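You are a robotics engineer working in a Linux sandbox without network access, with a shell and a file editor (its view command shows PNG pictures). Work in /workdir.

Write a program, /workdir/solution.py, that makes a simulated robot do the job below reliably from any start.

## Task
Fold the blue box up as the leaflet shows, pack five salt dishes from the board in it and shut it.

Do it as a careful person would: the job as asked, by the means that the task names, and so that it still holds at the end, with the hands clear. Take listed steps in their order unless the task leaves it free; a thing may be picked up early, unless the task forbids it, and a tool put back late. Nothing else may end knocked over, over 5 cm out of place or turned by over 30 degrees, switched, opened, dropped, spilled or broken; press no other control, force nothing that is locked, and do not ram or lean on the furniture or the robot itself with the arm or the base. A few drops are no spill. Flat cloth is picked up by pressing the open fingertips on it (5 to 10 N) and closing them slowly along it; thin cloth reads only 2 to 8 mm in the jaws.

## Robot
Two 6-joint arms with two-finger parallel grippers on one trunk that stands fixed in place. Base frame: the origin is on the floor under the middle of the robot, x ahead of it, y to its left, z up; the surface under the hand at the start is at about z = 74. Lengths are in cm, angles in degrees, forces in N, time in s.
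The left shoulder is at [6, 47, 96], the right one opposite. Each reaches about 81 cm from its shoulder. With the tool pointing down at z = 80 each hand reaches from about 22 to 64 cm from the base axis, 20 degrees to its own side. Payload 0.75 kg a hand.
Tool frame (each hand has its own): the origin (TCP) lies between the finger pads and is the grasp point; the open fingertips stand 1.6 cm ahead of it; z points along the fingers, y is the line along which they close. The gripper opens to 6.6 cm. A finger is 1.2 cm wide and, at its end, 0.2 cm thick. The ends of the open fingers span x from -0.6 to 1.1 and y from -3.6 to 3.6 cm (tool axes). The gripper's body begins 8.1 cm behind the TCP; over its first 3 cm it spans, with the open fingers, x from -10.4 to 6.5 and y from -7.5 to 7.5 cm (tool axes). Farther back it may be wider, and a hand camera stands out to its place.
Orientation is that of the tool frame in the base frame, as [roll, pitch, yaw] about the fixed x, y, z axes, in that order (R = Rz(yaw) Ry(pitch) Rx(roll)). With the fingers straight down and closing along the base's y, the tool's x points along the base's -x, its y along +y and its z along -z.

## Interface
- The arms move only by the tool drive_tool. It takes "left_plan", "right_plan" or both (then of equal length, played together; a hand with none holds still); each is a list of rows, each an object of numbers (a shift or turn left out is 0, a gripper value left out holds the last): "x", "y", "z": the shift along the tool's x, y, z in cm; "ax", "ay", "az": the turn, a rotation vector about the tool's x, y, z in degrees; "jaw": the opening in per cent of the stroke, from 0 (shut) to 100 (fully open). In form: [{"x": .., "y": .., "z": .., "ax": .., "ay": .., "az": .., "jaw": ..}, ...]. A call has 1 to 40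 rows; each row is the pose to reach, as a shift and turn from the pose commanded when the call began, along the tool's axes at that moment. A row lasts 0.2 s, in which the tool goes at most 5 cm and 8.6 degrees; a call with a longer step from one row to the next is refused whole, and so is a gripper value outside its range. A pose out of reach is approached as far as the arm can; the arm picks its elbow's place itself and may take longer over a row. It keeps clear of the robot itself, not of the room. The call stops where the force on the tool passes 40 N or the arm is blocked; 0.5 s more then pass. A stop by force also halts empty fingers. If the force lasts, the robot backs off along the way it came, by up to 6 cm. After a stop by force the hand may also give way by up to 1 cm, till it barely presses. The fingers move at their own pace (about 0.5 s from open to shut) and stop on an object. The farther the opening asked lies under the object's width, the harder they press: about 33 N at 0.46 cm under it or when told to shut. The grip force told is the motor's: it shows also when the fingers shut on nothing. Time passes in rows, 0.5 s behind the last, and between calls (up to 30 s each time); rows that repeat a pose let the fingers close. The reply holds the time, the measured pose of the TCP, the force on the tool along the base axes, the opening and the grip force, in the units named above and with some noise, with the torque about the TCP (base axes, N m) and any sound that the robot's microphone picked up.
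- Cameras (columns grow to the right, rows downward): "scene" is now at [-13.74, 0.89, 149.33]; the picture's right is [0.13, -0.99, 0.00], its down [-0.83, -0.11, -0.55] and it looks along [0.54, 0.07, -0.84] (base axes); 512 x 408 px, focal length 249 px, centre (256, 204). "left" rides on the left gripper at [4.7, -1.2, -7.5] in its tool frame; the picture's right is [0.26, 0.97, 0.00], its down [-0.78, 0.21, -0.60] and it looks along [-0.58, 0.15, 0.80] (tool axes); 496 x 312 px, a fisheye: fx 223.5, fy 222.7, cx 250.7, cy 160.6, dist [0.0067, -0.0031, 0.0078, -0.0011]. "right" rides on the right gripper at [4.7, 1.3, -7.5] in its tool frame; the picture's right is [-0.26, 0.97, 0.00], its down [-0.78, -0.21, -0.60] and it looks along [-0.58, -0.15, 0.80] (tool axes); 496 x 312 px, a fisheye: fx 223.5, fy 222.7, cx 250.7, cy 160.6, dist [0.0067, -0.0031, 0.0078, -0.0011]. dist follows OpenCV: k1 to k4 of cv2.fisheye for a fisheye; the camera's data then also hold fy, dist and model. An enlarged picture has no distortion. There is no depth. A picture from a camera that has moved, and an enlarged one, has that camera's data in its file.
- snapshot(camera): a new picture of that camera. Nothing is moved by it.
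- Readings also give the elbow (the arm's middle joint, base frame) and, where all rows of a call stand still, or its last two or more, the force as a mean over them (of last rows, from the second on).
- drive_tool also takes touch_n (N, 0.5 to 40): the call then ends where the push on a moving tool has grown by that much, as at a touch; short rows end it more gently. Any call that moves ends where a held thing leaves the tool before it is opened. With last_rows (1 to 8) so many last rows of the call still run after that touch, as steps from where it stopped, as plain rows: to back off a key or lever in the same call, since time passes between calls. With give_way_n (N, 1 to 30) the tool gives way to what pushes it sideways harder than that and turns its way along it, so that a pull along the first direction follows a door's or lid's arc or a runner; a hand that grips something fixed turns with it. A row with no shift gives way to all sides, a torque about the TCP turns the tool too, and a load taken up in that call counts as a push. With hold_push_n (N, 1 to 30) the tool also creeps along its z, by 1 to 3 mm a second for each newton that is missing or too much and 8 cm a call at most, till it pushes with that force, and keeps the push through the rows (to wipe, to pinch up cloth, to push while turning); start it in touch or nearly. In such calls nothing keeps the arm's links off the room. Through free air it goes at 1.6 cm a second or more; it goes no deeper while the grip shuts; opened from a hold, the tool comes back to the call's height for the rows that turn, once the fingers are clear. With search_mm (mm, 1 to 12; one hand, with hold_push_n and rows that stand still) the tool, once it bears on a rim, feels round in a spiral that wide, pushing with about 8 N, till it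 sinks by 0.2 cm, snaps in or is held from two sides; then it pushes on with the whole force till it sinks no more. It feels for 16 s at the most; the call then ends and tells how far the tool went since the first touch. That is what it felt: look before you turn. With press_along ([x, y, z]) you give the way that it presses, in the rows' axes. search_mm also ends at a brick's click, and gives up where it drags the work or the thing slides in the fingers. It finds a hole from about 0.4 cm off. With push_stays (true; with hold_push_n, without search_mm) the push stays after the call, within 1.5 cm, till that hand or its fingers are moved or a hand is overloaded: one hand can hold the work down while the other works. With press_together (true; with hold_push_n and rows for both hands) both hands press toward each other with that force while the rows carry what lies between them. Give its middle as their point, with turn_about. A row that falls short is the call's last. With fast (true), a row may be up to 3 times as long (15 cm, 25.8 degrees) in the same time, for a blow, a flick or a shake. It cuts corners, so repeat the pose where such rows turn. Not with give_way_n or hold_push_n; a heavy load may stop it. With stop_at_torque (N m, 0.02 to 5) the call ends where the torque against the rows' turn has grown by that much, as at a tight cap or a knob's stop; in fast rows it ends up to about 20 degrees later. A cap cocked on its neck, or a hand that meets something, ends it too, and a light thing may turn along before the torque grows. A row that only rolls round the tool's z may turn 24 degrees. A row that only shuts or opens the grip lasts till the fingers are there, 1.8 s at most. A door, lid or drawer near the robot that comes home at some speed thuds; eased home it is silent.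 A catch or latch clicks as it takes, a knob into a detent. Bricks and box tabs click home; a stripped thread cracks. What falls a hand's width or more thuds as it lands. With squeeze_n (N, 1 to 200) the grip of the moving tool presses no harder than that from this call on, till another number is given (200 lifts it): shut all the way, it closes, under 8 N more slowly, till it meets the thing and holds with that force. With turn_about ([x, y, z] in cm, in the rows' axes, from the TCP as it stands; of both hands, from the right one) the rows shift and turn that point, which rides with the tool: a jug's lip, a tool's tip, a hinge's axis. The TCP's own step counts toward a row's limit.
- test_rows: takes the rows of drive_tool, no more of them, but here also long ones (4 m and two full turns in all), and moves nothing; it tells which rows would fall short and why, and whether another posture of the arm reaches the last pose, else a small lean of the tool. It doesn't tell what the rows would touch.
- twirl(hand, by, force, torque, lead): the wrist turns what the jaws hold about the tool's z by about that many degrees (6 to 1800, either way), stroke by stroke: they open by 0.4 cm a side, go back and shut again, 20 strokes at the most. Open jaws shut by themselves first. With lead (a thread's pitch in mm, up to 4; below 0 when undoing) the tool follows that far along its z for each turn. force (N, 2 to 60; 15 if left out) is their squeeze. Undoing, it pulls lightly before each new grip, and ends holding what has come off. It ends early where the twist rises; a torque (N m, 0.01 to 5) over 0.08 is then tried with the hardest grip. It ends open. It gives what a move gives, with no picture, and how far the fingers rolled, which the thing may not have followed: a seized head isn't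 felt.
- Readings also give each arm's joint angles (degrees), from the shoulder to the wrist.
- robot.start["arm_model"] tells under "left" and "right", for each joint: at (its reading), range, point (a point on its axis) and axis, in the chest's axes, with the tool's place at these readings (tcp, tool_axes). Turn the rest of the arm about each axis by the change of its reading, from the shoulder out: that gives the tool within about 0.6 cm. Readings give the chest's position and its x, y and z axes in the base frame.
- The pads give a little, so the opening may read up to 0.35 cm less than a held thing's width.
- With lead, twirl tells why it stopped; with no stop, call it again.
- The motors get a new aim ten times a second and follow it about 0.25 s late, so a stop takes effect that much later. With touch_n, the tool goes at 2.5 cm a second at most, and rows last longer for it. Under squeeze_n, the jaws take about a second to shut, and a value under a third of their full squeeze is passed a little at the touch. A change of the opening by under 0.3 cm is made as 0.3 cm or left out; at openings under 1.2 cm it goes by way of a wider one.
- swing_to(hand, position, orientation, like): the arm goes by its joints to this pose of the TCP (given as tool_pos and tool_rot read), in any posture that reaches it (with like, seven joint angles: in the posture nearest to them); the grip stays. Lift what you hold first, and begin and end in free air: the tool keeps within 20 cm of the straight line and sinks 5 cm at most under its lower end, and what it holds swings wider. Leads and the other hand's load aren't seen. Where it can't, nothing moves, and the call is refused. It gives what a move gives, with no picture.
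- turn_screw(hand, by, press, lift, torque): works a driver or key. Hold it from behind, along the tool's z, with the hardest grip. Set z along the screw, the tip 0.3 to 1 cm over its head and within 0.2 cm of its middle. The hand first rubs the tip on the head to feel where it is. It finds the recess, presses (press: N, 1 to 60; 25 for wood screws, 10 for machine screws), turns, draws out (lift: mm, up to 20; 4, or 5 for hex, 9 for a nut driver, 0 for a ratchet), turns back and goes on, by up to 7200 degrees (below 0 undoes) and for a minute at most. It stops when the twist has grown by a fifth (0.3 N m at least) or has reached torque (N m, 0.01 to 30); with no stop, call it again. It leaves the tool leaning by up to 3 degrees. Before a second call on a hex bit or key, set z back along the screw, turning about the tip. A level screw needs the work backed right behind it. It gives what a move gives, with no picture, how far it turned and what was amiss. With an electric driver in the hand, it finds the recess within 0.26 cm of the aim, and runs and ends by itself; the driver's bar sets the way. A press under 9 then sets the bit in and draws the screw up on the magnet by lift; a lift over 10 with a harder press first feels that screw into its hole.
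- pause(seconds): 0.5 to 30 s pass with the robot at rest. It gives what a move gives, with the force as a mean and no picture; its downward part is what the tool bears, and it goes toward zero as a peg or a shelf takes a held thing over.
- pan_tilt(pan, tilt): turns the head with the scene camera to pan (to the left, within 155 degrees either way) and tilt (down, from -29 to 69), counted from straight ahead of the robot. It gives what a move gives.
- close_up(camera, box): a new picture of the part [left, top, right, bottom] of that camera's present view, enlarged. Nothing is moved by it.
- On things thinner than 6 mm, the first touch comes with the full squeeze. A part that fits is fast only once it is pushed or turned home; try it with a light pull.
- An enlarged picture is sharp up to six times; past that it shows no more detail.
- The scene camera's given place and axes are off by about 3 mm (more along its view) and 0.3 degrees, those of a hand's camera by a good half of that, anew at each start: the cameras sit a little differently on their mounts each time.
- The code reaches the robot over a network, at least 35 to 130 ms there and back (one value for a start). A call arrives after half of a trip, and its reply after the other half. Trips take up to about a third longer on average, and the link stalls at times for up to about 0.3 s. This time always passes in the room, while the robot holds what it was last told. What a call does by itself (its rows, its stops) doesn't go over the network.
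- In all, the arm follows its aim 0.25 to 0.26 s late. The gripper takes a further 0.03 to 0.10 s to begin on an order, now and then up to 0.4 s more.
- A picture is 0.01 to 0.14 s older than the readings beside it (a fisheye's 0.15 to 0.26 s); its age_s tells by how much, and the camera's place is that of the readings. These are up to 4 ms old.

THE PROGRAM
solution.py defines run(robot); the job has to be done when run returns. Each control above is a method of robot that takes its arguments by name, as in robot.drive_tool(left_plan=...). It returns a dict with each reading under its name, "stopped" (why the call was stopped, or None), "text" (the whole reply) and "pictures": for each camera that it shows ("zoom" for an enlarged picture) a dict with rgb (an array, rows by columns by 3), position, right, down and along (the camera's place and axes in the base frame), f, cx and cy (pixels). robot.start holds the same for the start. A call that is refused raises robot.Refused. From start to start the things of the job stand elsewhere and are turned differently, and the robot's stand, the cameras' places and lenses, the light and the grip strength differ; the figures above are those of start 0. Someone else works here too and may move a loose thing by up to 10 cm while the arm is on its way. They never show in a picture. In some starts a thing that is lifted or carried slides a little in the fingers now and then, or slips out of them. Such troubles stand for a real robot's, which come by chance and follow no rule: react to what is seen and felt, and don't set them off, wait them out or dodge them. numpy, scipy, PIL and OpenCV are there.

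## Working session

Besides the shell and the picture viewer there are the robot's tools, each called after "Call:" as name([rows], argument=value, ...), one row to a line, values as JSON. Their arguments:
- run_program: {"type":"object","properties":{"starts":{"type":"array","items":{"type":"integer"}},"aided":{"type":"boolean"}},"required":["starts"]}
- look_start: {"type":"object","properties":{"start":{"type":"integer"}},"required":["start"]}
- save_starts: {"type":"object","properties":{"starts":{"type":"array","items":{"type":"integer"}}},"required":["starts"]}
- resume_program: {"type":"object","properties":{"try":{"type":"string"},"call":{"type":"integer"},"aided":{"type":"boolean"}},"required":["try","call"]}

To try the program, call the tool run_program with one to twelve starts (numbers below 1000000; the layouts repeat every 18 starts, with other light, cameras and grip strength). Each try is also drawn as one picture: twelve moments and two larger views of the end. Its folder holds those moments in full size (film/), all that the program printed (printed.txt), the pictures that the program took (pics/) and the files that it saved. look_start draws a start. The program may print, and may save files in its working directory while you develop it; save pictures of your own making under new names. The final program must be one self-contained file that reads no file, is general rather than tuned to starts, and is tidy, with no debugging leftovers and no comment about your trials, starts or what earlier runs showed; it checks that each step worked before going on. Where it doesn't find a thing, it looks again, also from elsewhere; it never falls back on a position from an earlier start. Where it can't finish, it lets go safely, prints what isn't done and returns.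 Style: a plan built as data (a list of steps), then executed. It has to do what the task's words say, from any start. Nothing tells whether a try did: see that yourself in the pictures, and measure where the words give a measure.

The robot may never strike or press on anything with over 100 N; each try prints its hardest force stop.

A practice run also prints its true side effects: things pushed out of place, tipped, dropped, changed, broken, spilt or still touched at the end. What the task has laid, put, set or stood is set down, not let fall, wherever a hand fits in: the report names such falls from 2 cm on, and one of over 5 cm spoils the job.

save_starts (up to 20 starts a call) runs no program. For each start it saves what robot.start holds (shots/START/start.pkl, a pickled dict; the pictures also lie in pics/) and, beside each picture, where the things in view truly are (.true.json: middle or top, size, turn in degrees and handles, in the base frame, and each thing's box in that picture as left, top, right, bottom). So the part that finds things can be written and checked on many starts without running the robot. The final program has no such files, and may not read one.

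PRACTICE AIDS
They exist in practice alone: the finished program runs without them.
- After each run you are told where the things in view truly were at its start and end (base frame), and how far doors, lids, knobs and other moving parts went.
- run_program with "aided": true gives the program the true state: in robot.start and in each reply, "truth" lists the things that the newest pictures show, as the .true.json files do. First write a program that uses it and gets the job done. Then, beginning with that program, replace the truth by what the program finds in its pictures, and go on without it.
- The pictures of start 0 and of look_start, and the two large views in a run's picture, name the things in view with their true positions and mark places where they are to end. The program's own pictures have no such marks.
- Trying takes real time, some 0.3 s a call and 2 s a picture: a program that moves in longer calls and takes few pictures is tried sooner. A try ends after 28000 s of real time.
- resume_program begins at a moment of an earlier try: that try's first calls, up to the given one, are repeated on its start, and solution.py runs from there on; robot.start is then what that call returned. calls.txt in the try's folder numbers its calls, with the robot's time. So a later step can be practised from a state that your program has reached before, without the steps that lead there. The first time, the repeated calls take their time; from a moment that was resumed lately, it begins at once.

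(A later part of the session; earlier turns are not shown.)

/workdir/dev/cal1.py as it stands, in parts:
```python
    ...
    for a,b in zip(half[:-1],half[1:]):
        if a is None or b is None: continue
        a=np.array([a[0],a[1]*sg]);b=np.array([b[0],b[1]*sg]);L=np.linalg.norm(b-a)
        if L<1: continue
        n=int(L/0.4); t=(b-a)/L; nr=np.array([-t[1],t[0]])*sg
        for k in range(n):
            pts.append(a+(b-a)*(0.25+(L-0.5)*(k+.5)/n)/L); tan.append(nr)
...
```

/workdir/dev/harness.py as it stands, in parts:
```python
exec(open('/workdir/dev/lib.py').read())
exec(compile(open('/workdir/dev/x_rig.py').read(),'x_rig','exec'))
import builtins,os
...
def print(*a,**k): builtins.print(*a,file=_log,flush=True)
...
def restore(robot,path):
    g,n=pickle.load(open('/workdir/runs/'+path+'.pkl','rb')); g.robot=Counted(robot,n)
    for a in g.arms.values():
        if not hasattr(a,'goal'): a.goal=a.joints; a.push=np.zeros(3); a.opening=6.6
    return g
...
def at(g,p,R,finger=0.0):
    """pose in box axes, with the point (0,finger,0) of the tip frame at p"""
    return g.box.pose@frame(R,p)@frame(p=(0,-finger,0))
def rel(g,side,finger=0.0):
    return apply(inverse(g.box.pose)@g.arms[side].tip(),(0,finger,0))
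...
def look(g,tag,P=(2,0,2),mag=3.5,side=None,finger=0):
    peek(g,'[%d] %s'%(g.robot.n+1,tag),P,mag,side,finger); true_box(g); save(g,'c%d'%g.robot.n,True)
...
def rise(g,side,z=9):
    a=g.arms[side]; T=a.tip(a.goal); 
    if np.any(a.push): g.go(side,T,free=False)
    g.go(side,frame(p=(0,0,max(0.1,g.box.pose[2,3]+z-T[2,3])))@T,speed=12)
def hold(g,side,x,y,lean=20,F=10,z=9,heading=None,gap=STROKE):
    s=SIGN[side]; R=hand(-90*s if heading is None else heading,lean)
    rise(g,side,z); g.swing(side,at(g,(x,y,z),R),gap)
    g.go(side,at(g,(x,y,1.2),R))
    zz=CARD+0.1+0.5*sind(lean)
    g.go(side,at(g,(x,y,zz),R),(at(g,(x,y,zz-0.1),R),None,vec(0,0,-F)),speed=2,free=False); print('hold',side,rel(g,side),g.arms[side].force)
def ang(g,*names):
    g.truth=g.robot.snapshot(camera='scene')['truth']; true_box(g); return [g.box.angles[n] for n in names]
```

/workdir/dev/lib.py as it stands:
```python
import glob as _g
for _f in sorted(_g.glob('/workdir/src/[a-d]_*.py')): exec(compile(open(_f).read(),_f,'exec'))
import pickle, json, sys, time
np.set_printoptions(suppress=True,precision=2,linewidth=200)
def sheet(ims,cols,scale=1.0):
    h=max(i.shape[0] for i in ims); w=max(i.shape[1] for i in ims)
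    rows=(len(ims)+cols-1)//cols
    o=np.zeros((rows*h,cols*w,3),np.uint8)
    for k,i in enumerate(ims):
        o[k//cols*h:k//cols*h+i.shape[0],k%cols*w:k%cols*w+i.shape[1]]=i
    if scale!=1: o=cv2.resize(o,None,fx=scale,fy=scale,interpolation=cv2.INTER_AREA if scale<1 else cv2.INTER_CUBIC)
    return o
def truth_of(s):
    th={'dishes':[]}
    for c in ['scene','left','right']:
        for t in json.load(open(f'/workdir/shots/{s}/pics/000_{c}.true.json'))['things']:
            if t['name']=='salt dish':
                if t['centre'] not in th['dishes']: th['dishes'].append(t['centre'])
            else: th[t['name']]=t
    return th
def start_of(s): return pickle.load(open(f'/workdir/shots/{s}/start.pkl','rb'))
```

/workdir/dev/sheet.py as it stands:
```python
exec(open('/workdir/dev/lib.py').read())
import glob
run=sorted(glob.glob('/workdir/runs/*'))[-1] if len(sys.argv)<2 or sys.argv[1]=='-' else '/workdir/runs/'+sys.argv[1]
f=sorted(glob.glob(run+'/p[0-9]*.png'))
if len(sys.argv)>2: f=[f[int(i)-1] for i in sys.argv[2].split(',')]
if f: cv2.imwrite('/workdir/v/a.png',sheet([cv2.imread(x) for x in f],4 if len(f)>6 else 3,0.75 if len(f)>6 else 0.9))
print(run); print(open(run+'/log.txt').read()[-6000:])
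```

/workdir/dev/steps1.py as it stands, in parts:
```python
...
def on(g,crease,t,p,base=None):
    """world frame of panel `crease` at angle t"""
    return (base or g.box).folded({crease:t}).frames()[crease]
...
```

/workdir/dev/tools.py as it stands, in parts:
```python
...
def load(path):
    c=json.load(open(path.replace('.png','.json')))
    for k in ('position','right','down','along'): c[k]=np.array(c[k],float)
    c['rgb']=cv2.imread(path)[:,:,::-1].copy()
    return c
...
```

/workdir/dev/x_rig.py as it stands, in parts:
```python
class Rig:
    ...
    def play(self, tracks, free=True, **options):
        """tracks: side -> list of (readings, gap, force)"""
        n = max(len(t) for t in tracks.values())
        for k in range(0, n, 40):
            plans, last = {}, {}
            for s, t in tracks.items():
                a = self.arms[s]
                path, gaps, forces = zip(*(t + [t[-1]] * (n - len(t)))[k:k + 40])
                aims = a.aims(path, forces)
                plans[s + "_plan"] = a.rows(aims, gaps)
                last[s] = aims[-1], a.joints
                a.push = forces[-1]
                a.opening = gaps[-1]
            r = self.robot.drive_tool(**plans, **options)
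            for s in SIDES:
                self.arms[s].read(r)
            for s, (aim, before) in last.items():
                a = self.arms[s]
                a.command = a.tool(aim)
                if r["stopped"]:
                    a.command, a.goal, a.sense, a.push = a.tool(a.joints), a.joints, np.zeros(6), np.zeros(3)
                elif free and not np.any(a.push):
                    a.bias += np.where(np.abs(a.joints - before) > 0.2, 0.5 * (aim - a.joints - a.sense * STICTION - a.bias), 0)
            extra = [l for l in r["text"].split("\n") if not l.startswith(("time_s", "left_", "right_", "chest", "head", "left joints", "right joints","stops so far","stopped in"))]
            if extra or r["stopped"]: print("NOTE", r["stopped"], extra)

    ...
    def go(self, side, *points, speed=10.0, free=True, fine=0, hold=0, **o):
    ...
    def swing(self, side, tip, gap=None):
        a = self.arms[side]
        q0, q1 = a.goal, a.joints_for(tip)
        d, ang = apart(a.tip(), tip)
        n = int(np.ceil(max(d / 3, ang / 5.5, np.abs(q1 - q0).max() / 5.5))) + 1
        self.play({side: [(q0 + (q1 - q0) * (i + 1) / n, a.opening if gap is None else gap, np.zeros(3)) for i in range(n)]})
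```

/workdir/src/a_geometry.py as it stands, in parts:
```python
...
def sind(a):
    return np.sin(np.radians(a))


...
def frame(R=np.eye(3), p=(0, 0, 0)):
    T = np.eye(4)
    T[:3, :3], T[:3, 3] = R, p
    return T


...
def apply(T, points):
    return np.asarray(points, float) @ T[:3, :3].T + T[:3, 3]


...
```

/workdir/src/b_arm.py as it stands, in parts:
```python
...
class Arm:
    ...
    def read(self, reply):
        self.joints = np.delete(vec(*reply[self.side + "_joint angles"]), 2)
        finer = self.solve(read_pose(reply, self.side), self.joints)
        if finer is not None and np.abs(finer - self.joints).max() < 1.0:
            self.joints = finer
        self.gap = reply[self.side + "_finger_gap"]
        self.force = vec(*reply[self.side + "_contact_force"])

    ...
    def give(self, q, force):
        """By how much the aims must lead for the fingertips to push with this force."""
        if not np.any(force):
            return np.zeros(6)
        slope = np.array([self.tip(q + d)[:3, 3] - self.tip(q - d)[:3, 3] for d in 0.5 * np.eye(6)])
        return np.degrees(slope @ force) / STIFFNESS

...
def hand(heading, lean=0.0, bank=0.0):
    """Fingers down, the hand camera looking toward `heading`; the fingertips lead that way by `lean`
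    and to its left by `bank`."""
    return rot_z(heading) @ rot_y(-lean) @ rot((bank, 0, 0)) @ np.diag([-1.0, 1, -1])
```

View /workdir/v/leaf.png

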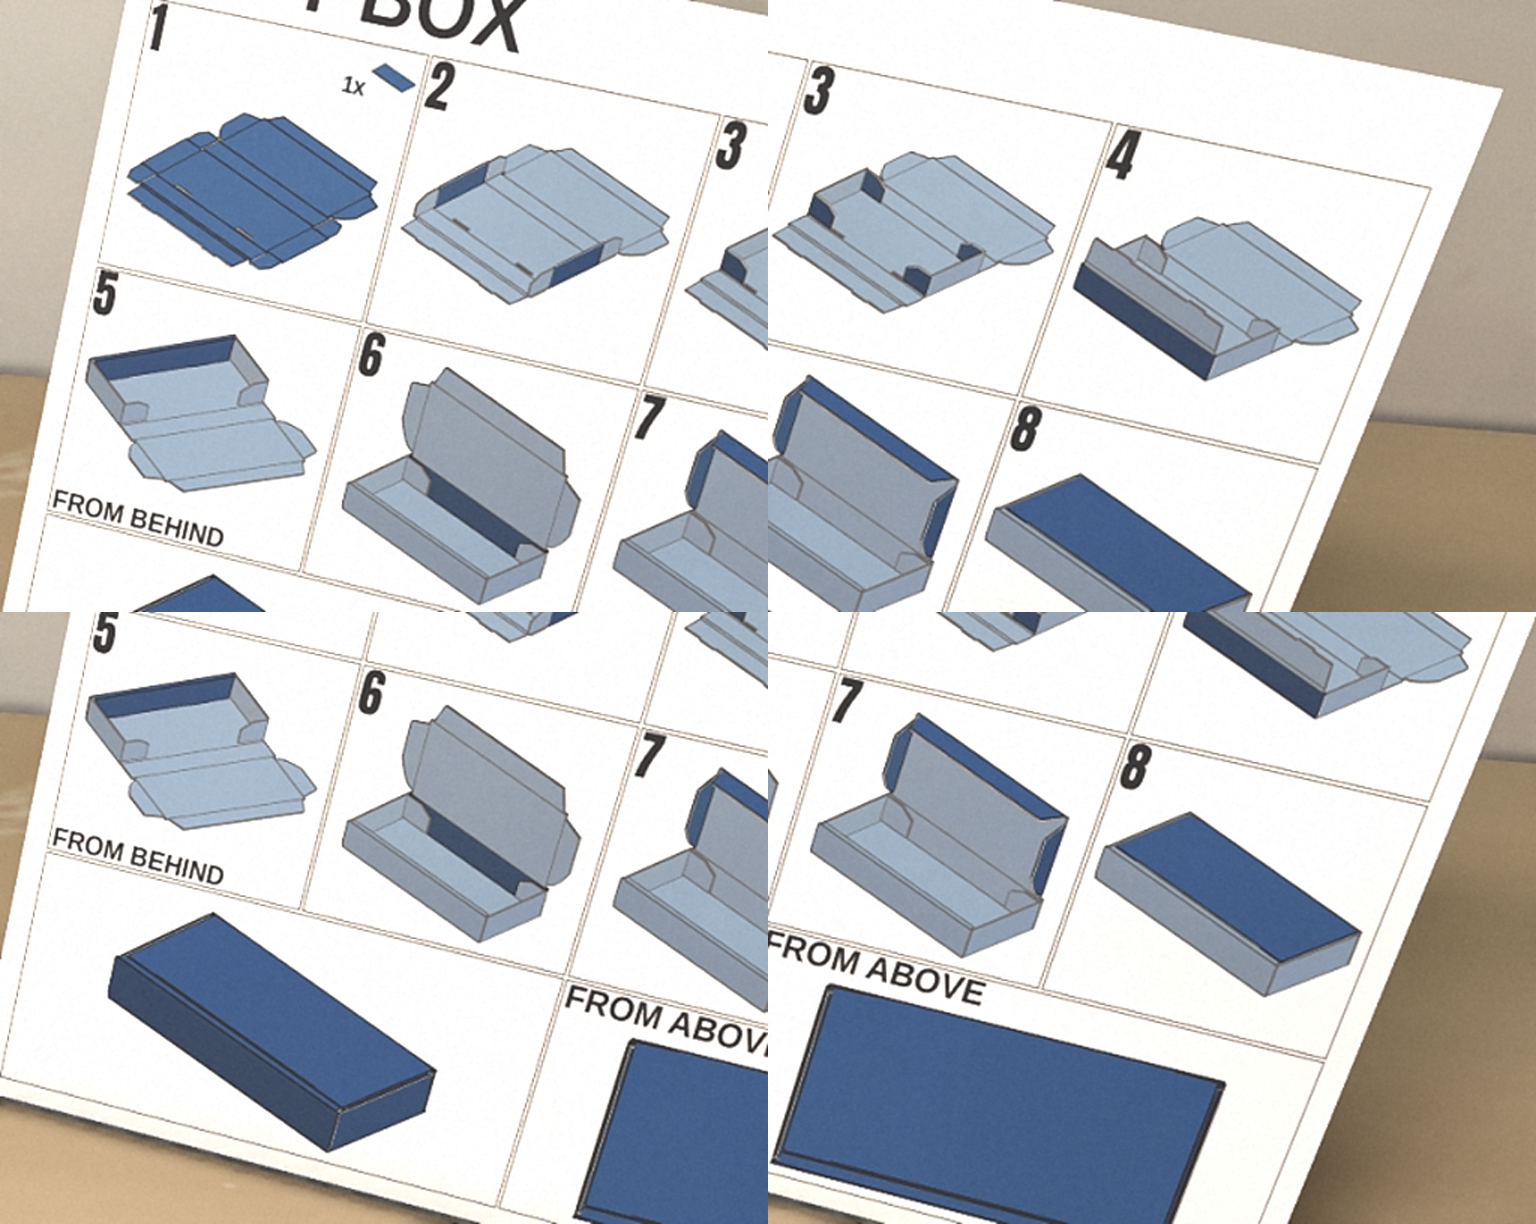

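View /workdir/start0/pics/000_scene.png

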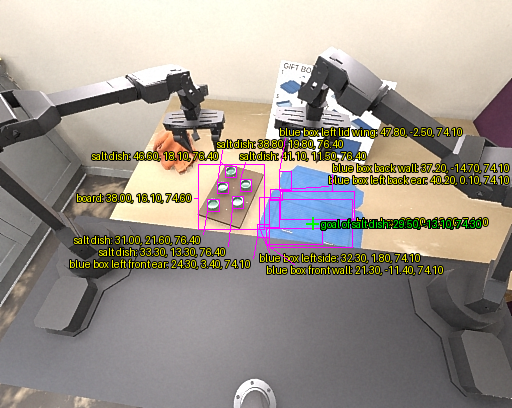

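```bash
cd /workdir; cat start0/pics/000_scene.true.json 2>/dev/null | head -c 3000; ls start0/pics; python3 - <<'E'
import json
t=json.load(open('/workdir/shots/8/pics/000_scene.true.json'))
for x in t['things']: print(json.dumps(x)[:420])
E
ls runs/023_start8; cat runs/023_start8/log.txt | tail -30
```

```text
000_left.json
000_left.png
000_right.json
000_right.png
000_scene.json
000_scene.png
{"name": "blue box", "centre": [35.4, -13.8, 74.1], "size": [26.3, 12.3, 0.3], "yaw": -86.0, "tilt": 0, "foot_top_z": [74.0, 74.3], "box": [251, 223, 318, 253]}
{"name": "salt dish", "centre": [46.4, 22.6, 76.4], "size": [4.1, 4.1, 2.4], "yaw": -100.0, "tilt": 0, "foot_top_z": [75.2, 77.6], "box": [195, 211, 205, 220]}
{"name": "blue box inside", "top": [35.6, -13.8, 74.3], "size": [23.6, 8.6], "yaw": -86.0}
{"name": "salt dish", "centre": [33.2, 17.3, 76.4], "size": [4.1, 4.1, 2.4], "yaw": -100.0, "tilt": 0, "foot_top_z": [75.2, 77.6], "box": [203, 235, 214, 246]}
{"name": "salt dish", "centre": [38.5, 24.0, 76.4], "size": [4.1, 4.1, 2.4], "yaw": -100.0, "tilt": 0, "foot_top_z": [75.2, 77.6], "box": [189, 225, 199, 235]}
{"name": "salt dish", "centre": [41.1, 15.8, 76.4], "size": [4.1, 4.1, 2.4], "yaw": -100.0, "tilt": 0, "foot_top_z": [75.2, 77.6], "box": [209, 220, 219, 230]}
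{"name": "salt dish", "centre": [30.6, 25.5, 76.4], "size": [4.1, 4.1, 2.4], "yaw": -100.0, "tilt": 0, "foot_top_z": [75.2, 77.6], "box": [182, 241, 193, 252]}
{"name": "board", "centre": [37.8, 20.3, 74.6], "size": [16.0, 25.0, 1.2], "yaw": -100.0, "tilt": 0, "foot_top_z": [74.0, 75.2], "box": [174, 209, 229, 264]}
{"name": "blue box left side", "centre": [34.2, 1.3, 74.1], "moves": "turns", "axis": [1.0, 0.08, 0.0], "pivot": [34.4, -0.7, 74.1], "now": 0.0, "shut_open": [90.0, 0.0], "box": [243, 229, 254, 253]}
{"name": "blue box left back ear", "centre": [42.3, 1.9, 74.1], "handles": [[43.9, 1.2, 74.1]], "moves": "turns", "axis": [0.08, -1.0, 0.0], "pivot": [40.0, 1.8, 74.1], "now": 0.0, "shut_open": [90.0, 0.0], "box": [243, 220, 251, 229]}
{"name": "blue box left front ear", "centre": [26.0, 0.6, 74.1], "handles": [[24.3, -0.3, 74.1]], "moves": "turns", "axis": [-0.08, 1.0, 0.0], "pivot": [28.4, 0.9, 74.1], "now": 0.0, "shut_open": [90.0, 0.0], "box": [245, 253, 255, 265]}
{"name": "blue box back wall", "centre": [43.5, -13.1, 74.1], "moves": "turns", "axis": [0.08, -1.0, 0.0], "pivot": [41.6, -13.3, 74.1], "now": -0.0, "shut_open": [90.0, 0.0], "box": [251, 216, 310, 228]}
{"name": "blue box front wall", "centre": [27.3, -14.4, 74.1], "moves": "turns", "axis": [-0.08, 1.0, 0.0], "pivot": [29.3, -14.2, 74.1], "now": -0.0, "shut_open": [90.0, 0.0], "box": [254, 247, 321, 263]}
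{"name": "blue box wall top", "centre": [25.0, -14.6, 74.1], "moves": "turns", "axis": [-0.08, 1.0, 0.0], "pivot": [25.4, -14.5, 74.1], "now": -0.0, "shut_open": [90.0, 0.0], "box": [256, 256, 321, 264]}
{"name": "blue box inner wall", "centre": [22.8, -14.8, 74.1], "handles": [[21.7, -14.8, 74.1]], "moves": "turns", "axis": [-0.08, 1.0, 0.0], "pivot": [24.7, -14.6, 74.1], "now": 0.0, "shut_open": [90.0, 0.0], "box": [256, 257, 323, 268]}
{"name": "blue box left lid wing", "centre": [50.3, 1.6, 74.1], "handles": [[51.0, 2.5, 74.1]], "moves": "turns", "axis": [1.0, 0.08, 0.0], "pivot": [50.1, 0.1, 74.1], "now": 0.0, "shut_open": [90.0, 0.0], "box": [243, 203, 252, 220]}
c35.pkl
c52.pkl
c54.pkl
c58.pkl
c60.pkl
c80.pkl
c82.pkl
c95.pkl
c97.pkl
calls.txt
film
film.png
log.txt
p01.png
p02.png
p03.png
p04.png
p05.png
p06.png
p07.png
p08.png
p09.png
pics
printed.txt
solution.py
[35] start [35.4, -13.8, 74.1] 4.0 tilt 0 | 
hold left [-0.01  6.23  0.4 ] [  9.  -17.   17.7]
edge [ -0.06 -17.39   0.12] [ -0.09 -16.66   0.12]
 [-0.2  0.4 -0.1] [-0.22  0.38 -0.13] [-0.45  0.39 -0.13] [-0.45  0.39 -0.06] [-0.45  0.43  0.01]
[52] lift [35.2, -13.5, 74.1] 4.0 tilt 0 | rs=31 [ -0.45 -15.96   2.22] [  9.1  -7.7 -10.1] 6.59
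[54] rel [35.2, -13.5, 74.1] 4.0 tilt 0 | rs=13 [ -0.02 -17.4    2.86] [ 11.1   2.5 -10.2] 6.59
[58] over [35.2, -13.4, 74.1] 4.0 tilt 0 | rs=145 rbe=-26 rfe=-26 [  0.31 -10.9    2.09] [-13.8 -15.1  18.3] 6.59
[60] rel [35.2, -13.4, 74.1] 4.0 tilt 0 | rs=86 rbe=-11 rfe=-11 [  0.2  -15.22   5.72] [11.5  4.8 -8.3] 6.59
hold right [-0.27 -4.21  0.43] [-8.6 -5.9 22. ]
edge [ 0.08 17.42  0.08] [-0.48 16.67  0.05]
 [-0.91 -0.29 -0.48] [-0.95 -0.33 -0.36] [-1.26 -0.84  0.56] [-1.15 -0.89  0.37] [-1.06 -0.79  0.06]
[80] lift [35.4, -13.6, 74.1] 4.0 tilt 0 | rs=86 rfe=-11 rbe=-11 [-1.06 15.61  2.28] [ 0.5  2.7 -3.5] 6.59
[82] rel [35.4, -13.6, 74.1] 4.0 tilt 0 | rs=86 rfe=-11 rbe=-11 [ 0.07 17.63  2.8 ] [  8.  -11.7 -10.5] 6.59
edge [ 0.19 17.38  0.27] [-0.49 16.92  0.06]
 [-0.52 -0.07 -0.5 ] [-0.91 -0.04 -0.45] [-1.73 -0.76  0.49] [-1.7  -0.53  0.08] [-1.51 -0.53 -0.08]
[95] lift [35.4, -13.6, 74.1] 4.0 tilt 0 | rs=86 rfe=-11 rbe=-11 [-1.51 15.87  2.14] [-1.9  1.5 -8. ] 6.59
[97] rel [35.4, -13.6, 74.1] 4.0 tilt 0 | rs=86 rfe=-11 rbe=-11 [-0.31 17.65  2.6 ] [  8.4 -12.2  -8.6] 6.59
```

```bash
cd /workdir; cat > solution.py <<'E'
import sys; sys.path.insert(0,'/workdir/dev')
from steps1 import *
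def trial(g,F,pre,chase,bank=42,top=16,side='left',x=0):
    a=g.arms[side]; s=SIGN[side]; crease=side+' side'; out=vec(0,s,0); P=vec(x,s*SIDE_TOP,0.02+0.14*sind(bank)); f=s*3.3
    R0=hand(0,0,-s*bank); box=Box(g.box.pose.copy(),g.box.angles); A0=0
    def pose(t,d,h=0):
        Fr=on(g,crease,t,P,box)
        return frame(box.pose[:3,:3]@R0,apply(Fr,P+d*out)+h*Z_AXIS)@frame(p=(0,-f,0))
    push=lambda t: -F*on(g,crease,t,P,box)[:3,:3]@out
    g.go(side,pose(A0,0.5,1),fine=1); g.go(side,pose(A0,0.45),speed=2); p=rel(g,side,f)
    g.go(side,pose(A0,0.1),(pose(A0,-pre),None,push(A0)),speed=2,free=False); txt='F%s pre%s ch%s edge %s %s'%(F,pre,chase,p,rel(g,side,f))
    t0=0;lag=0
    for k,t in enumerate(np.linspace(A0,top,4)[1:]):
        g.go(side,*[(pose(u,-pre-chase*u/top,lag),None,push(u)) for u in np.linspace(t0,t,3)[1:]],speed=3,free=False); t0=t
        e=apply(a.tip(),(0,f,0))-apply(pose(t,0),(0,f,0)); lag=np.clip(lag-0.5*e[2],-0.3,1.5); txt+=' %s'%(e@box.pose[:3,:3])
    print(txt,ang(g,crease),g.box.pose[:2,3]-box.pose[:2,3])
    g.go(side,pose(top,0),pose(top,1.3),speed=5,free=False)
def run(robot):
    g=restore(robot,'023_start8/c60')
    rise(g,'right'); rise(g,'left'); g.swing('left',at(g,(0,18,12),hand(-60,20)))
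    hold(g,'right',0,-4,F=16); g.swing('left',at(g,(0,17.5,7),hand(0,0,-42),3.3),6.6); look(g,'ready')
    trial(g,0,0.4,0.2); trial(g,0,0.7,0.3); trial(g,1.5,0.4,0.3); trial(g,3,0.3,0.3); trial(g,0,1.0,0.3)
    look(g,'end')
E
```

```text
(no output)
```

Call:
resume_program(try="023_start8", call=60, aided=true)

```text
start 8: the program ran to its end; ended at 160 s after 56 calls; force stops 0; side effects: gift box is still touched; picture: runs/024_start8/film.png
truly, at the start (base frame, cm): blue box middle [35.4, -13.8, 74.1], turned -86.0 degrees; salt dish middle [46.4, 22.6, 76.4], turned -100.0 degrees; blue box inside top [35.6, -13.8, 74.3], turned -86.0 degrees; salt dish middle [33.2, 17.3, 76.4], turned -100.0 degrees; salt dish middle [38.5, 24.0, 76.4], turned -100.0 degrees; salt dish middle [41.1, 15.8, 76.4], turned -100.0 degrees; salt dish middle [30.6, 25.5, 76.4], turned -100.0 degrees; board middle [37.8, 20.3, 74.6], turned -100.0 degrees; blue box left side middle [34.2, 1.3, 74.1], turned to 0.0 degrees (shut 90.0, open 0.0); blue box left back ear middle [42.3, 1.9, 74.1], turned to 0.0 degrees (shut 90.0, open 0.0); blue box left front ear middle [26.0, 0.6, 74.1], turned to 0.0 degrees (shut 90.0, open 0.0); blue box back wall middle [43.5, -13.1, 74.1], turned to -0.0 degrees (shut 90.0, open 0.0); blue box front wall middle [27.3, -14.4, 74.1], turned to -0.0 degrees (shut 90.0, open 0.0); blue box wall top middle [25.0, -14.6, 74.1], turned to -0.0 degrees (shut 90.0, open 0.0); blue box inner wall middle [22.8, -14.8, 74.1], turned to 0.0 degrees (shut 90.0, open 0.0); blue box left lid wing middle [50.3, 1.6, 74.1], turned to 0.0 degrees (shut 90.0, open 0.0)
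truly, at the end (base frame, cm): blue box middle [35.4, -13.9, 74.1], turned -87.0 degrees; salt dish middle [46.4, 22.6, 76.4], turned -100.0 degrees; blue box inside top [35.6, -13.9, 74.3], turned -87.0 degrees; salt dish middle [33.2, 17.3, 76.4], turned -100.0 degrees; salt dish middle [38.5, 24.0, 76.4], turned -100.0 degrees; salt dish middle [41.1, 15.8, 76.4], turned -100.0 degrees; salt dish middle [30.6, 25.5, 76.4], turned -100.0 degrees; blue box left side middle [34.6, 1.2, 74.2], turned to 0.9 degrees (shut 90.0, open 0.0); blue box right side middle [36.2, -27.2, 76.1], turned to 85.6 degrees (shut 90.0, open 0.0); blue box front wall middle [27.3, -14.4, 74.2], turned to 0.0 degrees (shut 90.0, open 0.0); blue box back wall middle [43.6, -13.5, 74.1], turned to 0.1 degrees (shut 90.0, open 0.0); blue box left front ear middle [26.4, 0.7, 74.2], turned to 0.0 degrees (shut 90.0, open 0.0); blue box left back ear middle [42.6, 1.6, 74.2], turned to 0.1 degrees (shut 90.0, open 0.0); blue box wall top middle [25.0, -14.5, 74.2], turned to -0.0 degrees (shut 90.0, open 0.0); blue box right front ear middle [28.0, -28.1, 76.0], turned to -11.1 degrees (shut 90.0, open 0.0); blue box inner wall middle [22.8, -14.6, 74.2], turned to -0.0 degrees (shut 90.0, open 0.0)
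truly, parts that move: blue box left side turns from 90 (shut) to 0 (open) degrees: 0 at the start, 0 to 6.1 on the way, 0.9 at the end; blue box left back ear turns from 90 (shut) to 0 (open) degrees: 0 at the start, 0 to 0.1 on the way, 0.1 at the end; blue box left front ear turns from 90 (shut) to 0 (open) degrees: 0 at the start, 0 to 0 on the way, 0 at the end; blue box back wall turns from 90 (shut) to 0 (open) degrees: -0 at the start, -0 to 0.1 on the way, 0.1 at the end; blue box front wall turns from 90 (shut) to 0 (open) degrees: -0 at the start, -0 to -0 on the way, 0 at the end; blue box wall top turns from 90 (shut) to 0 (open) degrees: -0 at the start, -0 to -0 on the way, -0 at the end; blue box inner wall turns from 90 (shut) to 0 (open) degrees: 0 at the start, 0 to 0 on the way, -0 at the end; blue box left lid wing turns from 90 (shut) to 0 (open) degrees: 0 at the start, 0 to 0 on the way, 0 at the end
```

```bash
cd /workdir; python3 dev/sheet.py
```

```text
/workdir/runs/024_start8
hold right [-0.02 -4.08  0.44] [ 8.8  3.8 20. ]
[70] ready [35.3, -13.6, 74.1] 4.0 tilt 0 | rs=86 rfe=-11 rbe=-11
F0 pre0.4 ch0.2 edge [-0.07 17.43  0.09] [ 0.35 16.97  0.05] [ 0.33 -0.02 -0.42] [ 0.04 -0.45 -0.02] [ 0.09 -0.5  -0.12] [0.0] [0. 0.]
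F0 pre0.7 ch0.3 edge [ 0.07 17.45  0.17] [ 0.41 16.9   0.06] [ 0.48 -0.09 -0.38] [ 0.57 -0.08 -0.65] [ 0.48 -0.02 -0.76] [2.9] [-0.02 -0.06]
F1.5 pre0.4 ch0.3 edge [-0.04 17.42  0.12] [-0.06 16.94  0.07] [-0.07 -0.05 -0.39] [-0.07 -0.04 -0.68] [-0.07  0.   -0.72] [6.1] [ 0.   -0.04]
F3 pre0.3 ch0.3 edge [-0.11 17.3   0.26] [-0.22 16.9   0.07] [-0.22 -0.09 -0.4 ] [-0.28 -0.04 -0.74] [-0.46 -0.04 -0.64] [4.6] [ 0.02 -0.04]
F0 pre1.0 ch0.3 edge [-0.02 17.5   0.08] [ 0.31 16.79  0.06] [ 0.36 -0.25 -0.41] [ 0.38 -0.19 -0.74] [ 0.38 -0.12 -0.91] [3.6] [ 0.12 -0.16]
[116] end [35.4, -13.9, 74.1] 3.0 tilt 0 | rs=86 rfe=-11 rbe=-11
```

```bash
cd /workdir; cat > solution.py <<'E'
import sys; sys.path.insert(0,'/workdir/dev')
from steps1 import *
def trial(g,F,pre,chase,bank=42,top=16,side='left',x=0,lag0=0.3,n=5):
    a=g.arms[side]; s=SIGN[side]; crease=side+' side'; out=vec(0,s,0); P=vec(x,s*SIDE_TOP,0.02+0.14*sind(bank)); f=s*3.3
    R0=hand(0,0,-s*bank); box=Box(g.box.pose.copy(),g.box.angles); A0=0
    def pose(t,d,h=0):
        Fr=on(g,crease,t,P,box)
        return frame(box.pose[:3,:3]@R0,apply(Fr,P+d*out)+h*Z_AXIS)@frame(p=(0,-f,0))
    push=lambda t: -F*on(g,crease,t,P,box)[:3,:3]@out
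    g.go(side,pose(A0,0.5,1),fine=1); g.go(side,pose(A0,0.45),speed=2); p=rel(g,side,f)
    g.go(side,pose(A0,-0.15),speed=2,free=False); p1=rel(g,side,f)
    g.go(side,(pose(A0,-pre),None,push(A0)),speed=2,free=False); txt='F%s pre%s ch%s edge %s %s %s'%(F,pre,chase,p,p1,rel(g,side,f))
    t0=0;lag=lag0
    for k,t in enumerate(np.linspace(A0,top,n+1)[1:]):
        g.go(side,*[(pose(u,-pre-chase*u/top,lag),None,push(u)) for u in np.linspace(t0,t,3)[1:]],speed=3,free=False); t0=t
        e=apply(a.tip(),(0,f,0))-apply(pose(t,0),(0,f,0)); lag=np.clip(lag-0.9*e[2],-0.3,2.5); txt+=' %s'%(e@box.pose[:3,:3])
    print(txt,'lag %.2f'%lag,ang(g,crease),g.box.pose[:2,3]-box.pose[:2,3])
    g.go(side,pose(top,0),pose(top,1.3),speed=5,free=False)
def run(robot):
    g=restore(robot,'024_start8/c70')
    trial(g,1.5,0.4,0.2); trial(g,3,0.25,0.2); trial(g,4,0.15,0.1); trial(g,2,0.3,0.2,bank=32); trial(g,2.5,0.4,0.3,top=33,n=8)
    look(g,'end')
E
```

```text
(no output)
```

Call:
resume_program(try="024_start8", call=70, aided=true)

```text
start 8: the program ran to its end; ended at 175 s after 64 calls; force stops 0; side effects: gift box is still touched; picture: runs/025_start8/film.png
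truly, at the start (base frame, cm): blue box middle [35.4, -13.8, 74.1], turned -86.0 degrees; salt dish middle [46.4, 22.6, 76.4], turned -100.0 degrees; blue box inside top [35.6, -13.8, 74.3], turned -86.0 degrees; salt dish middle [33.2, 17.3, 76.4], turned -100.0 degrees; salt dish middle [38.5, 24.0, 76.4], turned -100.0 degrees; salt dish middle [41.1, 15.8, 76.4], turned -100.0 degrees; salt dish middle [30.6, 25.5, 76.4], turned -100.0 degrees; board middle [37.8, 20.3, 74.6], turned -100.0 degrees; blue box left side middle [34.2, 1.3, 74.1], turned to 0.0 degrees (shut 90.0, open 0.0); blue box left back ear middle [42.3, 1.9, 74.1], turned to 0.0 degrees (shut 90.0, open 0.0); blue box left front ear middle [26.0, 0.6, 74.1], turned to 0.0 degrees (shut 90.0, open 0.0); blue box back wall middle [43.5, -13.1, 74.1], turned to -0.0 degrees (shut 90.0, open 0.0); blue box front wall middle [27.3, -14.4, 74.1], turned to -0.0 degrees (shut 90.0, open 0.0); blue box wall top middle [25.0, -14.6, 74.1], turned to -0.0 degrees (shut 90.0, open 0.0); blue box inner wall middle [22.8, -14.8, 74.1], turned to 0.0 degrees (shut 90.0, open 0.0); blue box left lid wing middle [50.3, 1.6, 74.1], turned to 0.0 degrees (shut 90.0, open 0.0)
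truly, at the end (base frame, cm): blue box middle [35.3, -13.8, 74.1], turned -86.0 degrees; salt dish middle [46.4, 22.6, 76.4], turned -100.0 degrees; blue box inside top [35.5, -13.8, 74.3], turned -86.0 degrees; salt dish middle [33.2, 17.3, 76.4], turned -100.0 degrees; salt dish middle [38.5, 24.0, 76.4], turned -100.0 degrees; salt dish middle [41.1, 15.8, 76.4], turned -100.0 degrees; salt dish middle [30.6, 25.5, 76.4], turned -100.0 degrees; blue box left side middle [34.3, 1.3, 74.2], turned to 0.8 degrees (shut 90.0, open 0.0); blue box right side middle [36.2, -27.1, 76.1], turned to 85.6 degrees (shut 90.0, open 0.0); blue box front wall middle [27.2, -14.3, 74.2], turned to 0.0 degrees (shut 90.0, open 0.0); blue box back wall middle [43.4, -13.2, 74.1], turned to 0.1 degrees (shut 90.0, open 0.0); blue box left back ear middle [42.3, 1.8, 74.2], turned to 0.1 degrees (shut 90.0, open 0.0); blue box left front ear middle [26.1, 0.7, 74.2], turned to 0.0 degrees (shut 90.0, open 0.0); blue box wall top middle [24.9, -14.5, 74.2], turned to -0.0 degrees (shut 90.0, open 0.0); blue box right front ear middle [28.0, -28.1, 76.0], turned to -11.1 degrees (shut 90.0, open 0.0); blue box right back ear middle [44.2, -26.9, 76.0], turned to -11.1 degrees (shut 90.0, open 0.0)
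truly, parts that move: blue box left side turns from 90 (shut) to 0 (open) degrees: 0 at the start, 0 to 12 on the way, 0.8 at the end; blue box left back ear turns from 90 (shut) to 0 (open) degrees: 0 at the start, 0 to 0.1 on the way, 0.1 at the end; blue box left front ear turns from 90 (shut) to 0 (open) degrees: 0 at the start, 0 to 0 on the way, 0 at the end; blue box back wall turns from 90 (shut) to 0 (open) degrees: -0 at the start, -0 to 0.1 on the way, 0.1 at the end; blue box front wall turns from 90 (shut) to 0 (open) degrees: -0 at the start, -0 to -0 on the way, 0 at the end; blue box wall top turns from 90 (shut) to 0 (open) degrees: -0 at the start, -0 to -0 on the way, -0 at the end; blue box inner wall turns from 90 (shut) to 0 (open) degrees: 0 at the start, 0 to 0 on the way, -0 at the end; blue box left lid wing turns from 90 (shut) to 0 (open) degrees: 0 at the start, 0 to 0 on the way, 0 at the end
```

```bash
cd /workdir; python3 dev/sheet.py
```

```text
/workdir/runs/025_start8
F1.5 pre0.4 ch0.2 edge [ 0.18 17.46  0.07] [ 0.15 16.98  0.07] [ 0.18 16.95  0.08] [ 0.09 -0.07 -0.26] [ 0.02 -0.09 -0.23] [ 0.03 -0.11 -0.16] [ 0.01 -0.12 -0.01] [-0.01 -0.09 -0.12] lag 1.00 [12.0] [-0.02 -0.02]
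F3 pre0.25 ch0.2 edge [ 0.04 17.46  0.08] [ 0.05 16.96  0.07] [ 0.03 16.92  0.08] [-0.18 -0.08 -0.24] [-0.29 -0.1  -0.28] [-0.29 -0.12 -0.03] [-0.28 -0.11 -0.09] [-0.63 -0.55  0.38] lag 0.53 [0.0] [-0.02 -0.04]
F4 pre0.15 ch0.1 edge [-0.01 17.49  0.06] [ 0.11 16.95  0.06] [ 0.1  16.89  0.06] [-0.07 -0.13 -0.26] [-0.27 -0.13 -0.3 ] [-0.29 -0.18 -0.08] [-0.29 -0.19 -0.01] [-1.04 -0.91  0.7 ] lag 0.26 [0.0] [ 0.   -0.08]
F2 pre0.3 ch0.2 edge [-0.04 17.3   0.15] [ 0.05 16.97  0.1 ] [ 0.04 16.89  0.05] [ 0.03 -0.11 -0.24] [-0.08 -0.07 -0.23] [-0.45 -0.67  0.46] [-0.42 -0.86  0.46] [-0.41 -0.86 -0.14] lag 0.03 [1.0] [0. 0.]
F2.5 pre0.4 ch0.3 edge [-0.02 17.41  0.08] [ 0.04 16.98  0.06] [ 0.08 16.88  0.07] [ 0.08 -0.12 -0.32] [ 0.07 -0.11 -0.26] [-0.71 -0.91  0.56] [-0.67 -1.    0.44] [-0.54 -1.07  0.21] [-0.48 -1.08 -0.07] [-0.57 -1.04 -0.23] [-0.67 -0.9  -0.51] lag 0.46 [0.8] [ 0.   -0.06]
[134] end [35.3, -13.8, 74.1] 4.0 tilt 0 | rs=86 rfe=-11 rbe=-11
```

```bash
cd /workdir; python3 - <<'E'
import re
s=open('dev/x_rig.py').read()
s=s.replace("""                elif free and not np.any(a.push):""","""                    continue
                a.strain = aim - a.joints - a.sense * STICTION - a.bias
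                if not free and getattr(self, 'stiff', False):
                    a.bias[1:3] += 0.8 * (a.goal - a.joints)[1:3]
                elif free and not np.any(a.push):""")
open('dev/x_rig.py','w').write(s)
E
cat > solution.py <<'E'
import sys; sys.path.insert(0,'/workdir/dev')
from steps1 import *
def trial(g,F,pre,chase,bank=42,top=16,side='left',x=0,n=5):
    a=g.arms[side]; s=SIGN[side]; crease=side+' side'; out=vec(0,s,0); P=vec(x,s*SIDE_TOP,0.07); f=s*3.3
    R0=hand(0,0,-s*bank); box=Box(g.box.pose.copy(),g.box.angles); A0=0
    def pose(t,d,h=0):
        Fr=on(g,crease,t,P,box)
        return frame(box.pose[:3,:3]@R0,apply(Fr,P+d*out)+h*Z_AXIS)@frame(p=(0,-f,0))
    push=lambda t: -F*on(g,crease,t,P,box)[:3,:3]@out
    g.stiff=False; g.go(side,pose(A0,0.5,1),fine=1); g.go(side,pose(A0,0.45),speed=2); b0=a.bias.copy()
    def rep(t):
        e=apply(a.tip(),(0,f,0))-apply(pose(t,0),(0,f,0)); u=a.give(a.joints,push(t)/F)
        print('  t%2.0f'%t,e@box.pose[:3,:3],'dq',a.joints-a.goal,'F0 F3 F4',(a.strain/u)[[0,3,4]],'b',(a.bias-b0)[1:3],a.sense[:5])
    print('F',F,'pre',pre,'chase',chase); g.stiff=True
    g.go(side,pose(A0,-0.05),speed=2,free=False); rep(0)
    g.go(side,(pose(A0,-pre),None,push(A0)),speed=2,free=False); rep(0)
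    t0=0
    for k,t in enumerate(np.linspace(A0,top,n+1)[1:]):
        g.go(side,*[(pose(u,-pre-chase*u/top),None,push(u)) for u in np.linspace(t0,t,3)[1:]],speed=3,free=False); t0=t; rep(t)
    print(ang(g,crease),g.box.pose[:2,3]-box.pose[:2,3]); g.stiff=False; a.bias=b0
    g.go(side,pose(top,0),pose(top,1.3),speed=5,free=False)
def run(robot):
    g=restore(robot,'024_start8/c70')
    trial(g,3,0.15,0.1); trial(g,4,0.2,0.2);  trial(g,5,0.2,0.3,top=33,n=8)
    look(g,'end')
E
```

```text
(no output)
```

Call:
resume_program(try="024_start8", call=70, aided=true)

```text
start 8: the program ran to its end; ended at 154 s after 40 calls; force stops 0; side effects: gift box is still touched; picture: runs/026_start8/film.png
truly, at the start (base frame, cm): blue box middle [35.4, -13.8, 74.1], turned -86.0 degrees; salt dish middle [46.4, 22.6, 76.4], turned -100.0 degrees; blue box inside top [35.6, -13.8, 74.3], turned -86.0 degrees; salt dish middle [33.2, 17.3, 76.4], turned -100.0 degrees; salt dish middle [38.5, 24.0, 76.4], turned -100.0 degrees; salt dish middle [41.1, 15.8, 76.4], turned -100.0 degrees; salt dish middle [30.6, 25.5, 76.4], turned -100.0 degrees; board middle [37.8, 20.3, 74.6], turned -100.0 degrees; blue box left side middle [34.2, 1.3, 74.1], turned to 0.0 degrees (shut 90.0, open 0.0); blue box left back ear middle [42.3, 1.9, 74.1], turned to 0.0 degrees (shut 90.0, open 0.0); blue box left front ear middle [26.0, 0.6, 74.1], turned to 0.0 degrees (shut 90.0, open 0.0); blue box back wall middle [43.5, -13.1, 74.1], turned to -0.0 degrees (shut 90.0, open 0.0); blue box front wall middle [27.3, -14.4, 74.1], turned to -0.0 degrees (shut 90.0, open 0.0); blue box wall top middle [25.0, -14.6, 74.1], turned to -0.0 degrees (shut 90.0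, open 0.0); blue box inner wall middle [22.8, -14.8, 74.1], turned to 0.0 degrees (shut 90.0, open 0.0); blue box left lid wing middle [50.3, 1.6, 74.1], turned to 0.0 degrees (shut 90.0, open 0.0)
truly, at the end (base frame, cm): blue box middle [35.5, -14.0, 74.1], turned -87.0 degrees; salt dish middle [46.4, 22.6, 76.4], turned -100.0 degrees; blue box inside top [35.6, -14.0, 74.3], turned -87.0 degrees; salt dish middle [33.2, 17.3, 76.4], turned -100.0 degrees; salt dish middle [38.5, 24.0, 76.4], turned -100.0 degrees; salt dish middle [41.1, 15.8, 76.4], turned -100.0 degrees; salt dish middle [30.6, 25.5, 76.4], turned -100.0 degrees; blue box left side middle [34.6, 0.9, 74.9], turned to 24.0 degrees (shut 90.0, open 0.0); blue box right side middle [36.2, -27.3, 76.1], turned to 85.6 degrees (shut 90.0, open 0.0); blue box front wall middle [27.3, -14.5, 74.2], turned to 0.0 degrees (shut 90.0, open 0.0); blue box back wall middle [43.6, -13.6, 74.1], turned to 0.1 degrees (shut 90.0, open 0.0); blue box left back ear middle [42.6, 1.3, 74.9], turned to 0.1 degrees (shut 90.0, open 0.0); blue box left front ear middle [26.4, 0.4, 74.9], turned to 0.0 degrees (shut 90.0, open 0.0); blue box wall top middle [25.1, -14.6, 74.2], turned to -0.0 degrees (shut 90.0, open 0.0); blue box right front ear middle [28.1, -28.3, 76.0], turned to -11.1 degrees (shut 90.0, open 0.0); blue box right back ear middle [44.3, -27.3, 76.0], turned to -11.1 degrees (shut 90.0, open 0.0)
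truly, parts that move: blue box left side turns from 90 (shut) to 0 (open) degrees: 0 at the start, 0 to 56.4 on the way, 24 at the end; blue box left back ear turns from 90 (shut) to 0 (open) degrees: 0 at the start, 0 to 0.1 on the way, 0.1 at the end; blue box left front ear turns from 90 (shut) to 0 (open) degrees: 0 at the start, 0 to 0 on the way, 0 at the end; blue box back wall turns from 90 (shut) to 0 (open) degrees: -0 at the start, -0 to 0.1 on the way, 0.1 at the end; blue box front wall turns from 90 (shut) to 0 (open) degrees: -0 at the start, -0 to -0 on the way, 0 at the end; blue box wall top turns from 90 (shut) to 0 (open) degrees: -0 at the start, -0 to -0 on the way, -0 at the end; blue box inner wall turns from 90 (shut) to 0 (open) degrees: 0 at the start, 0 to 0 on the way, -0 at the end; blue box left lid wing turns from 90 (shut) to 0 (open) degrees: 0 at the start, 0 to 0 on the way, 0 at the end
```

```bash
cd /workdir; python3 dev/sheet.py
```

```text
/workdir/runs/026_start8
F 3 pre 0.15 chase 0.1
  t 0 [0.12 0.02 0.  ] dq [ 0.03 -0.09  0.06 -0.12 -0.48  0.34] F0 F3 F4 [-0.09  2.64  5.35] b [ 0.07 -0.05] [ 1.  1. -1. -1. -1.]
  t 0 [ 0.18 -0.11  0.03] dq [-0.06 -0.07  0.07  0.34 -0.31 -0.66] F0 F3 F4 [ 3.16 -4.49  6.36] b [ 0.12 -0.11] [ 1.  1. -1. -1. -1.]
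  t 3 [ 0.02 -0.08 -0.21] dq [ 0.09  0.17 -0.03 -0.43 -0.36  0.3 ] F0 F3 F4 [ 2.74 12.84  7.53] b [-0.01 -0.08] [ 1. -1. -1. -1. -1.]
  t 6 [-0.01 -0.07 -0.41] dq [ 0.11  0.4  -0.03 -0.18 -0.39 -0.23] F0 F3 F4 [2.67 7.22 8.28] b [-0.33 -0.06] [ 1. -1. -1. -1. -1.]
  t10 [-0.14 -0.09 -0.44] dq [ 0.13  0.43 -0.12 -0.85 -0.09  0.47] F0 F3 F4 [ 2.62 24.12  4.5 ] b [-0.68  0.03] [ 1. -1. -1. -1. -1.]
  t13 [-0.11 -0.12 -0.5 ] dq [ 0.11  0.5  -0.08 -0.35 -0.12 -0.1 ] F0 F3 F4 [ 2.67 12.34  5.14] b [-1.08  0.1 ] [ 1. -1. -1. -1. -1.]
  t16 [-0.12 -0.13 -0.24] dq [ 0.16  0.06  0.07 -0.86 -0.22  0.52] F0 F3 F4 [ 2.51 27.88  7.59] b [-1.13  0.04] [ 1. -1. -1. -1. -1.]
[9.5] [ 0.  -0.1]
F 4 pre 0.2 chase 0.2
  t 0 [0.09 0.02 0.01] dq [-0.13 -0.05  0.15  0.51 -0.03 -0.57] F0 F3 F4 [  0.39 -11.03   0.32] b [ 0.04 -0.12] [ 1.  1. -1. -1. -1.]
  t 0 [ 0.12 -0.08 -0.  ] dq [-0.03 -0.13  0.16 -0.11 -0.35 -0.31] F0 F3 F4 [4.06 6.34 7.96] b [ 0.14 -0.25] [ 1.  1. -1. -1. -1.]
  t 3 [ 0.06 -0.09 -0.21] dq [-0.01  0.14  0.02 -0.46 -0.26 -0.12] F0 F3 F4 [ 4.03 14.41  7.27] b [ 0.03 -0.27] [ 1. -1. -1. -1. -1.]
  t 6 [-0.05 -0.11 -0.41] dq [ 0.12  0.34 -0.06 -0.99 -0.28  0.05] F0 F3 F4 [ 3.65 27.27  8.23] b [-0.25 -0.22] [ 1. -1. -1. -1. -1.]
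  t10 [-0.13 -0.09 -0.62] dq [ 0.13  0.53  0.01 -0.74 -0.27  0.08] F0 F3 F4 [ 3.63 22.44  8.42] b [-0.67 -0.23] [ 1. -1. -1. -1. -1.]
  t13 [-0.15 -0.08 -0.74] dq [ 0.12  0.61  0.14 -0.3  -0.3  -0.55] F0 F3 F4 [ 3.66 11.96  9.32] b [-1.16 -0.34] [ 1. -1. -1. -1. -1.]
  t16 [-0.08 -0.12 -0.51] dq [ 0.07  0.24  0.29 -0.2  -0.3  -0.72] F0 F3 F4 [3.8  9.94 9.87] b [-1.35 -0.57] [ 1. -1. -1. -1. -1.]
[6.5] [ 0.04 -0.1 ]
F 5 pre 0.2 chase 0.3
  t 0 [ 0.14 -0.03  0.01] dq [-0.15  0.01  0.07  0.68  0.03 -1.03] F0 F3 F4 [  0.44 -14.66  -0.28] b [-0.01 -0.05] [ 1.  1. -1. -1. -1.]
  t 0 [ 0.03 -0.11  0.  ] dq [-0.01 -0.08 -0.02 -0.92 -0.09  0.6 ] F0 F3 F4 [ 5.02 24.45  6.26] b [ 0.06 -0.03] [ 1.  1. -1. -1. -1.]
  t 4 [-0.05 -0.16 -0.3 ] dq [ 0.13  0.29 -0.11 -0.74 -0.18 -0.15] F0 F3 F4 [ 4.64 21.64  7.7 ] b [-0.18  0.06] [ 1. -1. -1. -1. -1.]
  t 8 [-0.24 -0.15 -0.57] dq [ 0.32  0.52 -0.06 -0.87 -0.31  0.15] F0 F3 F4 [ 4.08 26.06 10.17] b [-0.59  0.1 ] [ 1. -1. -1. -1. -1.]
  t12 [-0.5  -0.1  -0.76] dq [ 0.5   0.59  0.03 -1.65 -0.24  0.83] F0 F3 F4 [ 3.56 47.46 10.39] b [-1.06  0.08] [ 1. -1. -1. -1. -1.]
  t16 [-0.47 -0.08 -0.58] dq [ 0.46  0.22  0.28 -1.62 -0.26  0.83] F0 F3 F4 [ 3.67 51.19 11.99] b [-1.23 -0.15] [ 1. -1. -1. -1. -1.]
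  t21 [-0.42 -0.1  -0.67] dq [ 0.37  0.3   0.3  -1.19 -0.2   0.19] F0 F3 F4 [ 3.9  43.03 11.31] b [-1.47 -0.39] [ 1. -1. -1. -1. -1.]
  t25 [-0.4  -0.06 -0.62] dq [ 0.34  0.14  0.25 -2.15 -0.15  1.26] F0 F3 F4 [ 3.96 83.28 12.14] b [-1.59 -0.59] [ 1. -1. -1. -1. -1.]
  t29 [-0.27 -0.33 -0.14] dq [ 0.31 -0.36  0.29 -1.08 -0.06  0.19] F0 F3 F4 [ 3.99 53.6   9.08] b [-1.3  -0.82] [ 1. -1. -1. -1. -1.]
  t33 [-0.3  -1.56  1.23] dq [ 1.03 -1.24 -0.78 -0.74  0.    0.49] F0 F3 F4 [ 1.38 51.95  6.43] b [-0.3 -0.2] [ 1. -1. -1. -1. -1.]
[56.4] [ 0.1  -0.24]
[110] end [35.5, -14.0, 74.1] 3.0 tilt 0 | ls=24 rs=86 rfe=-11 rbe=-11
```

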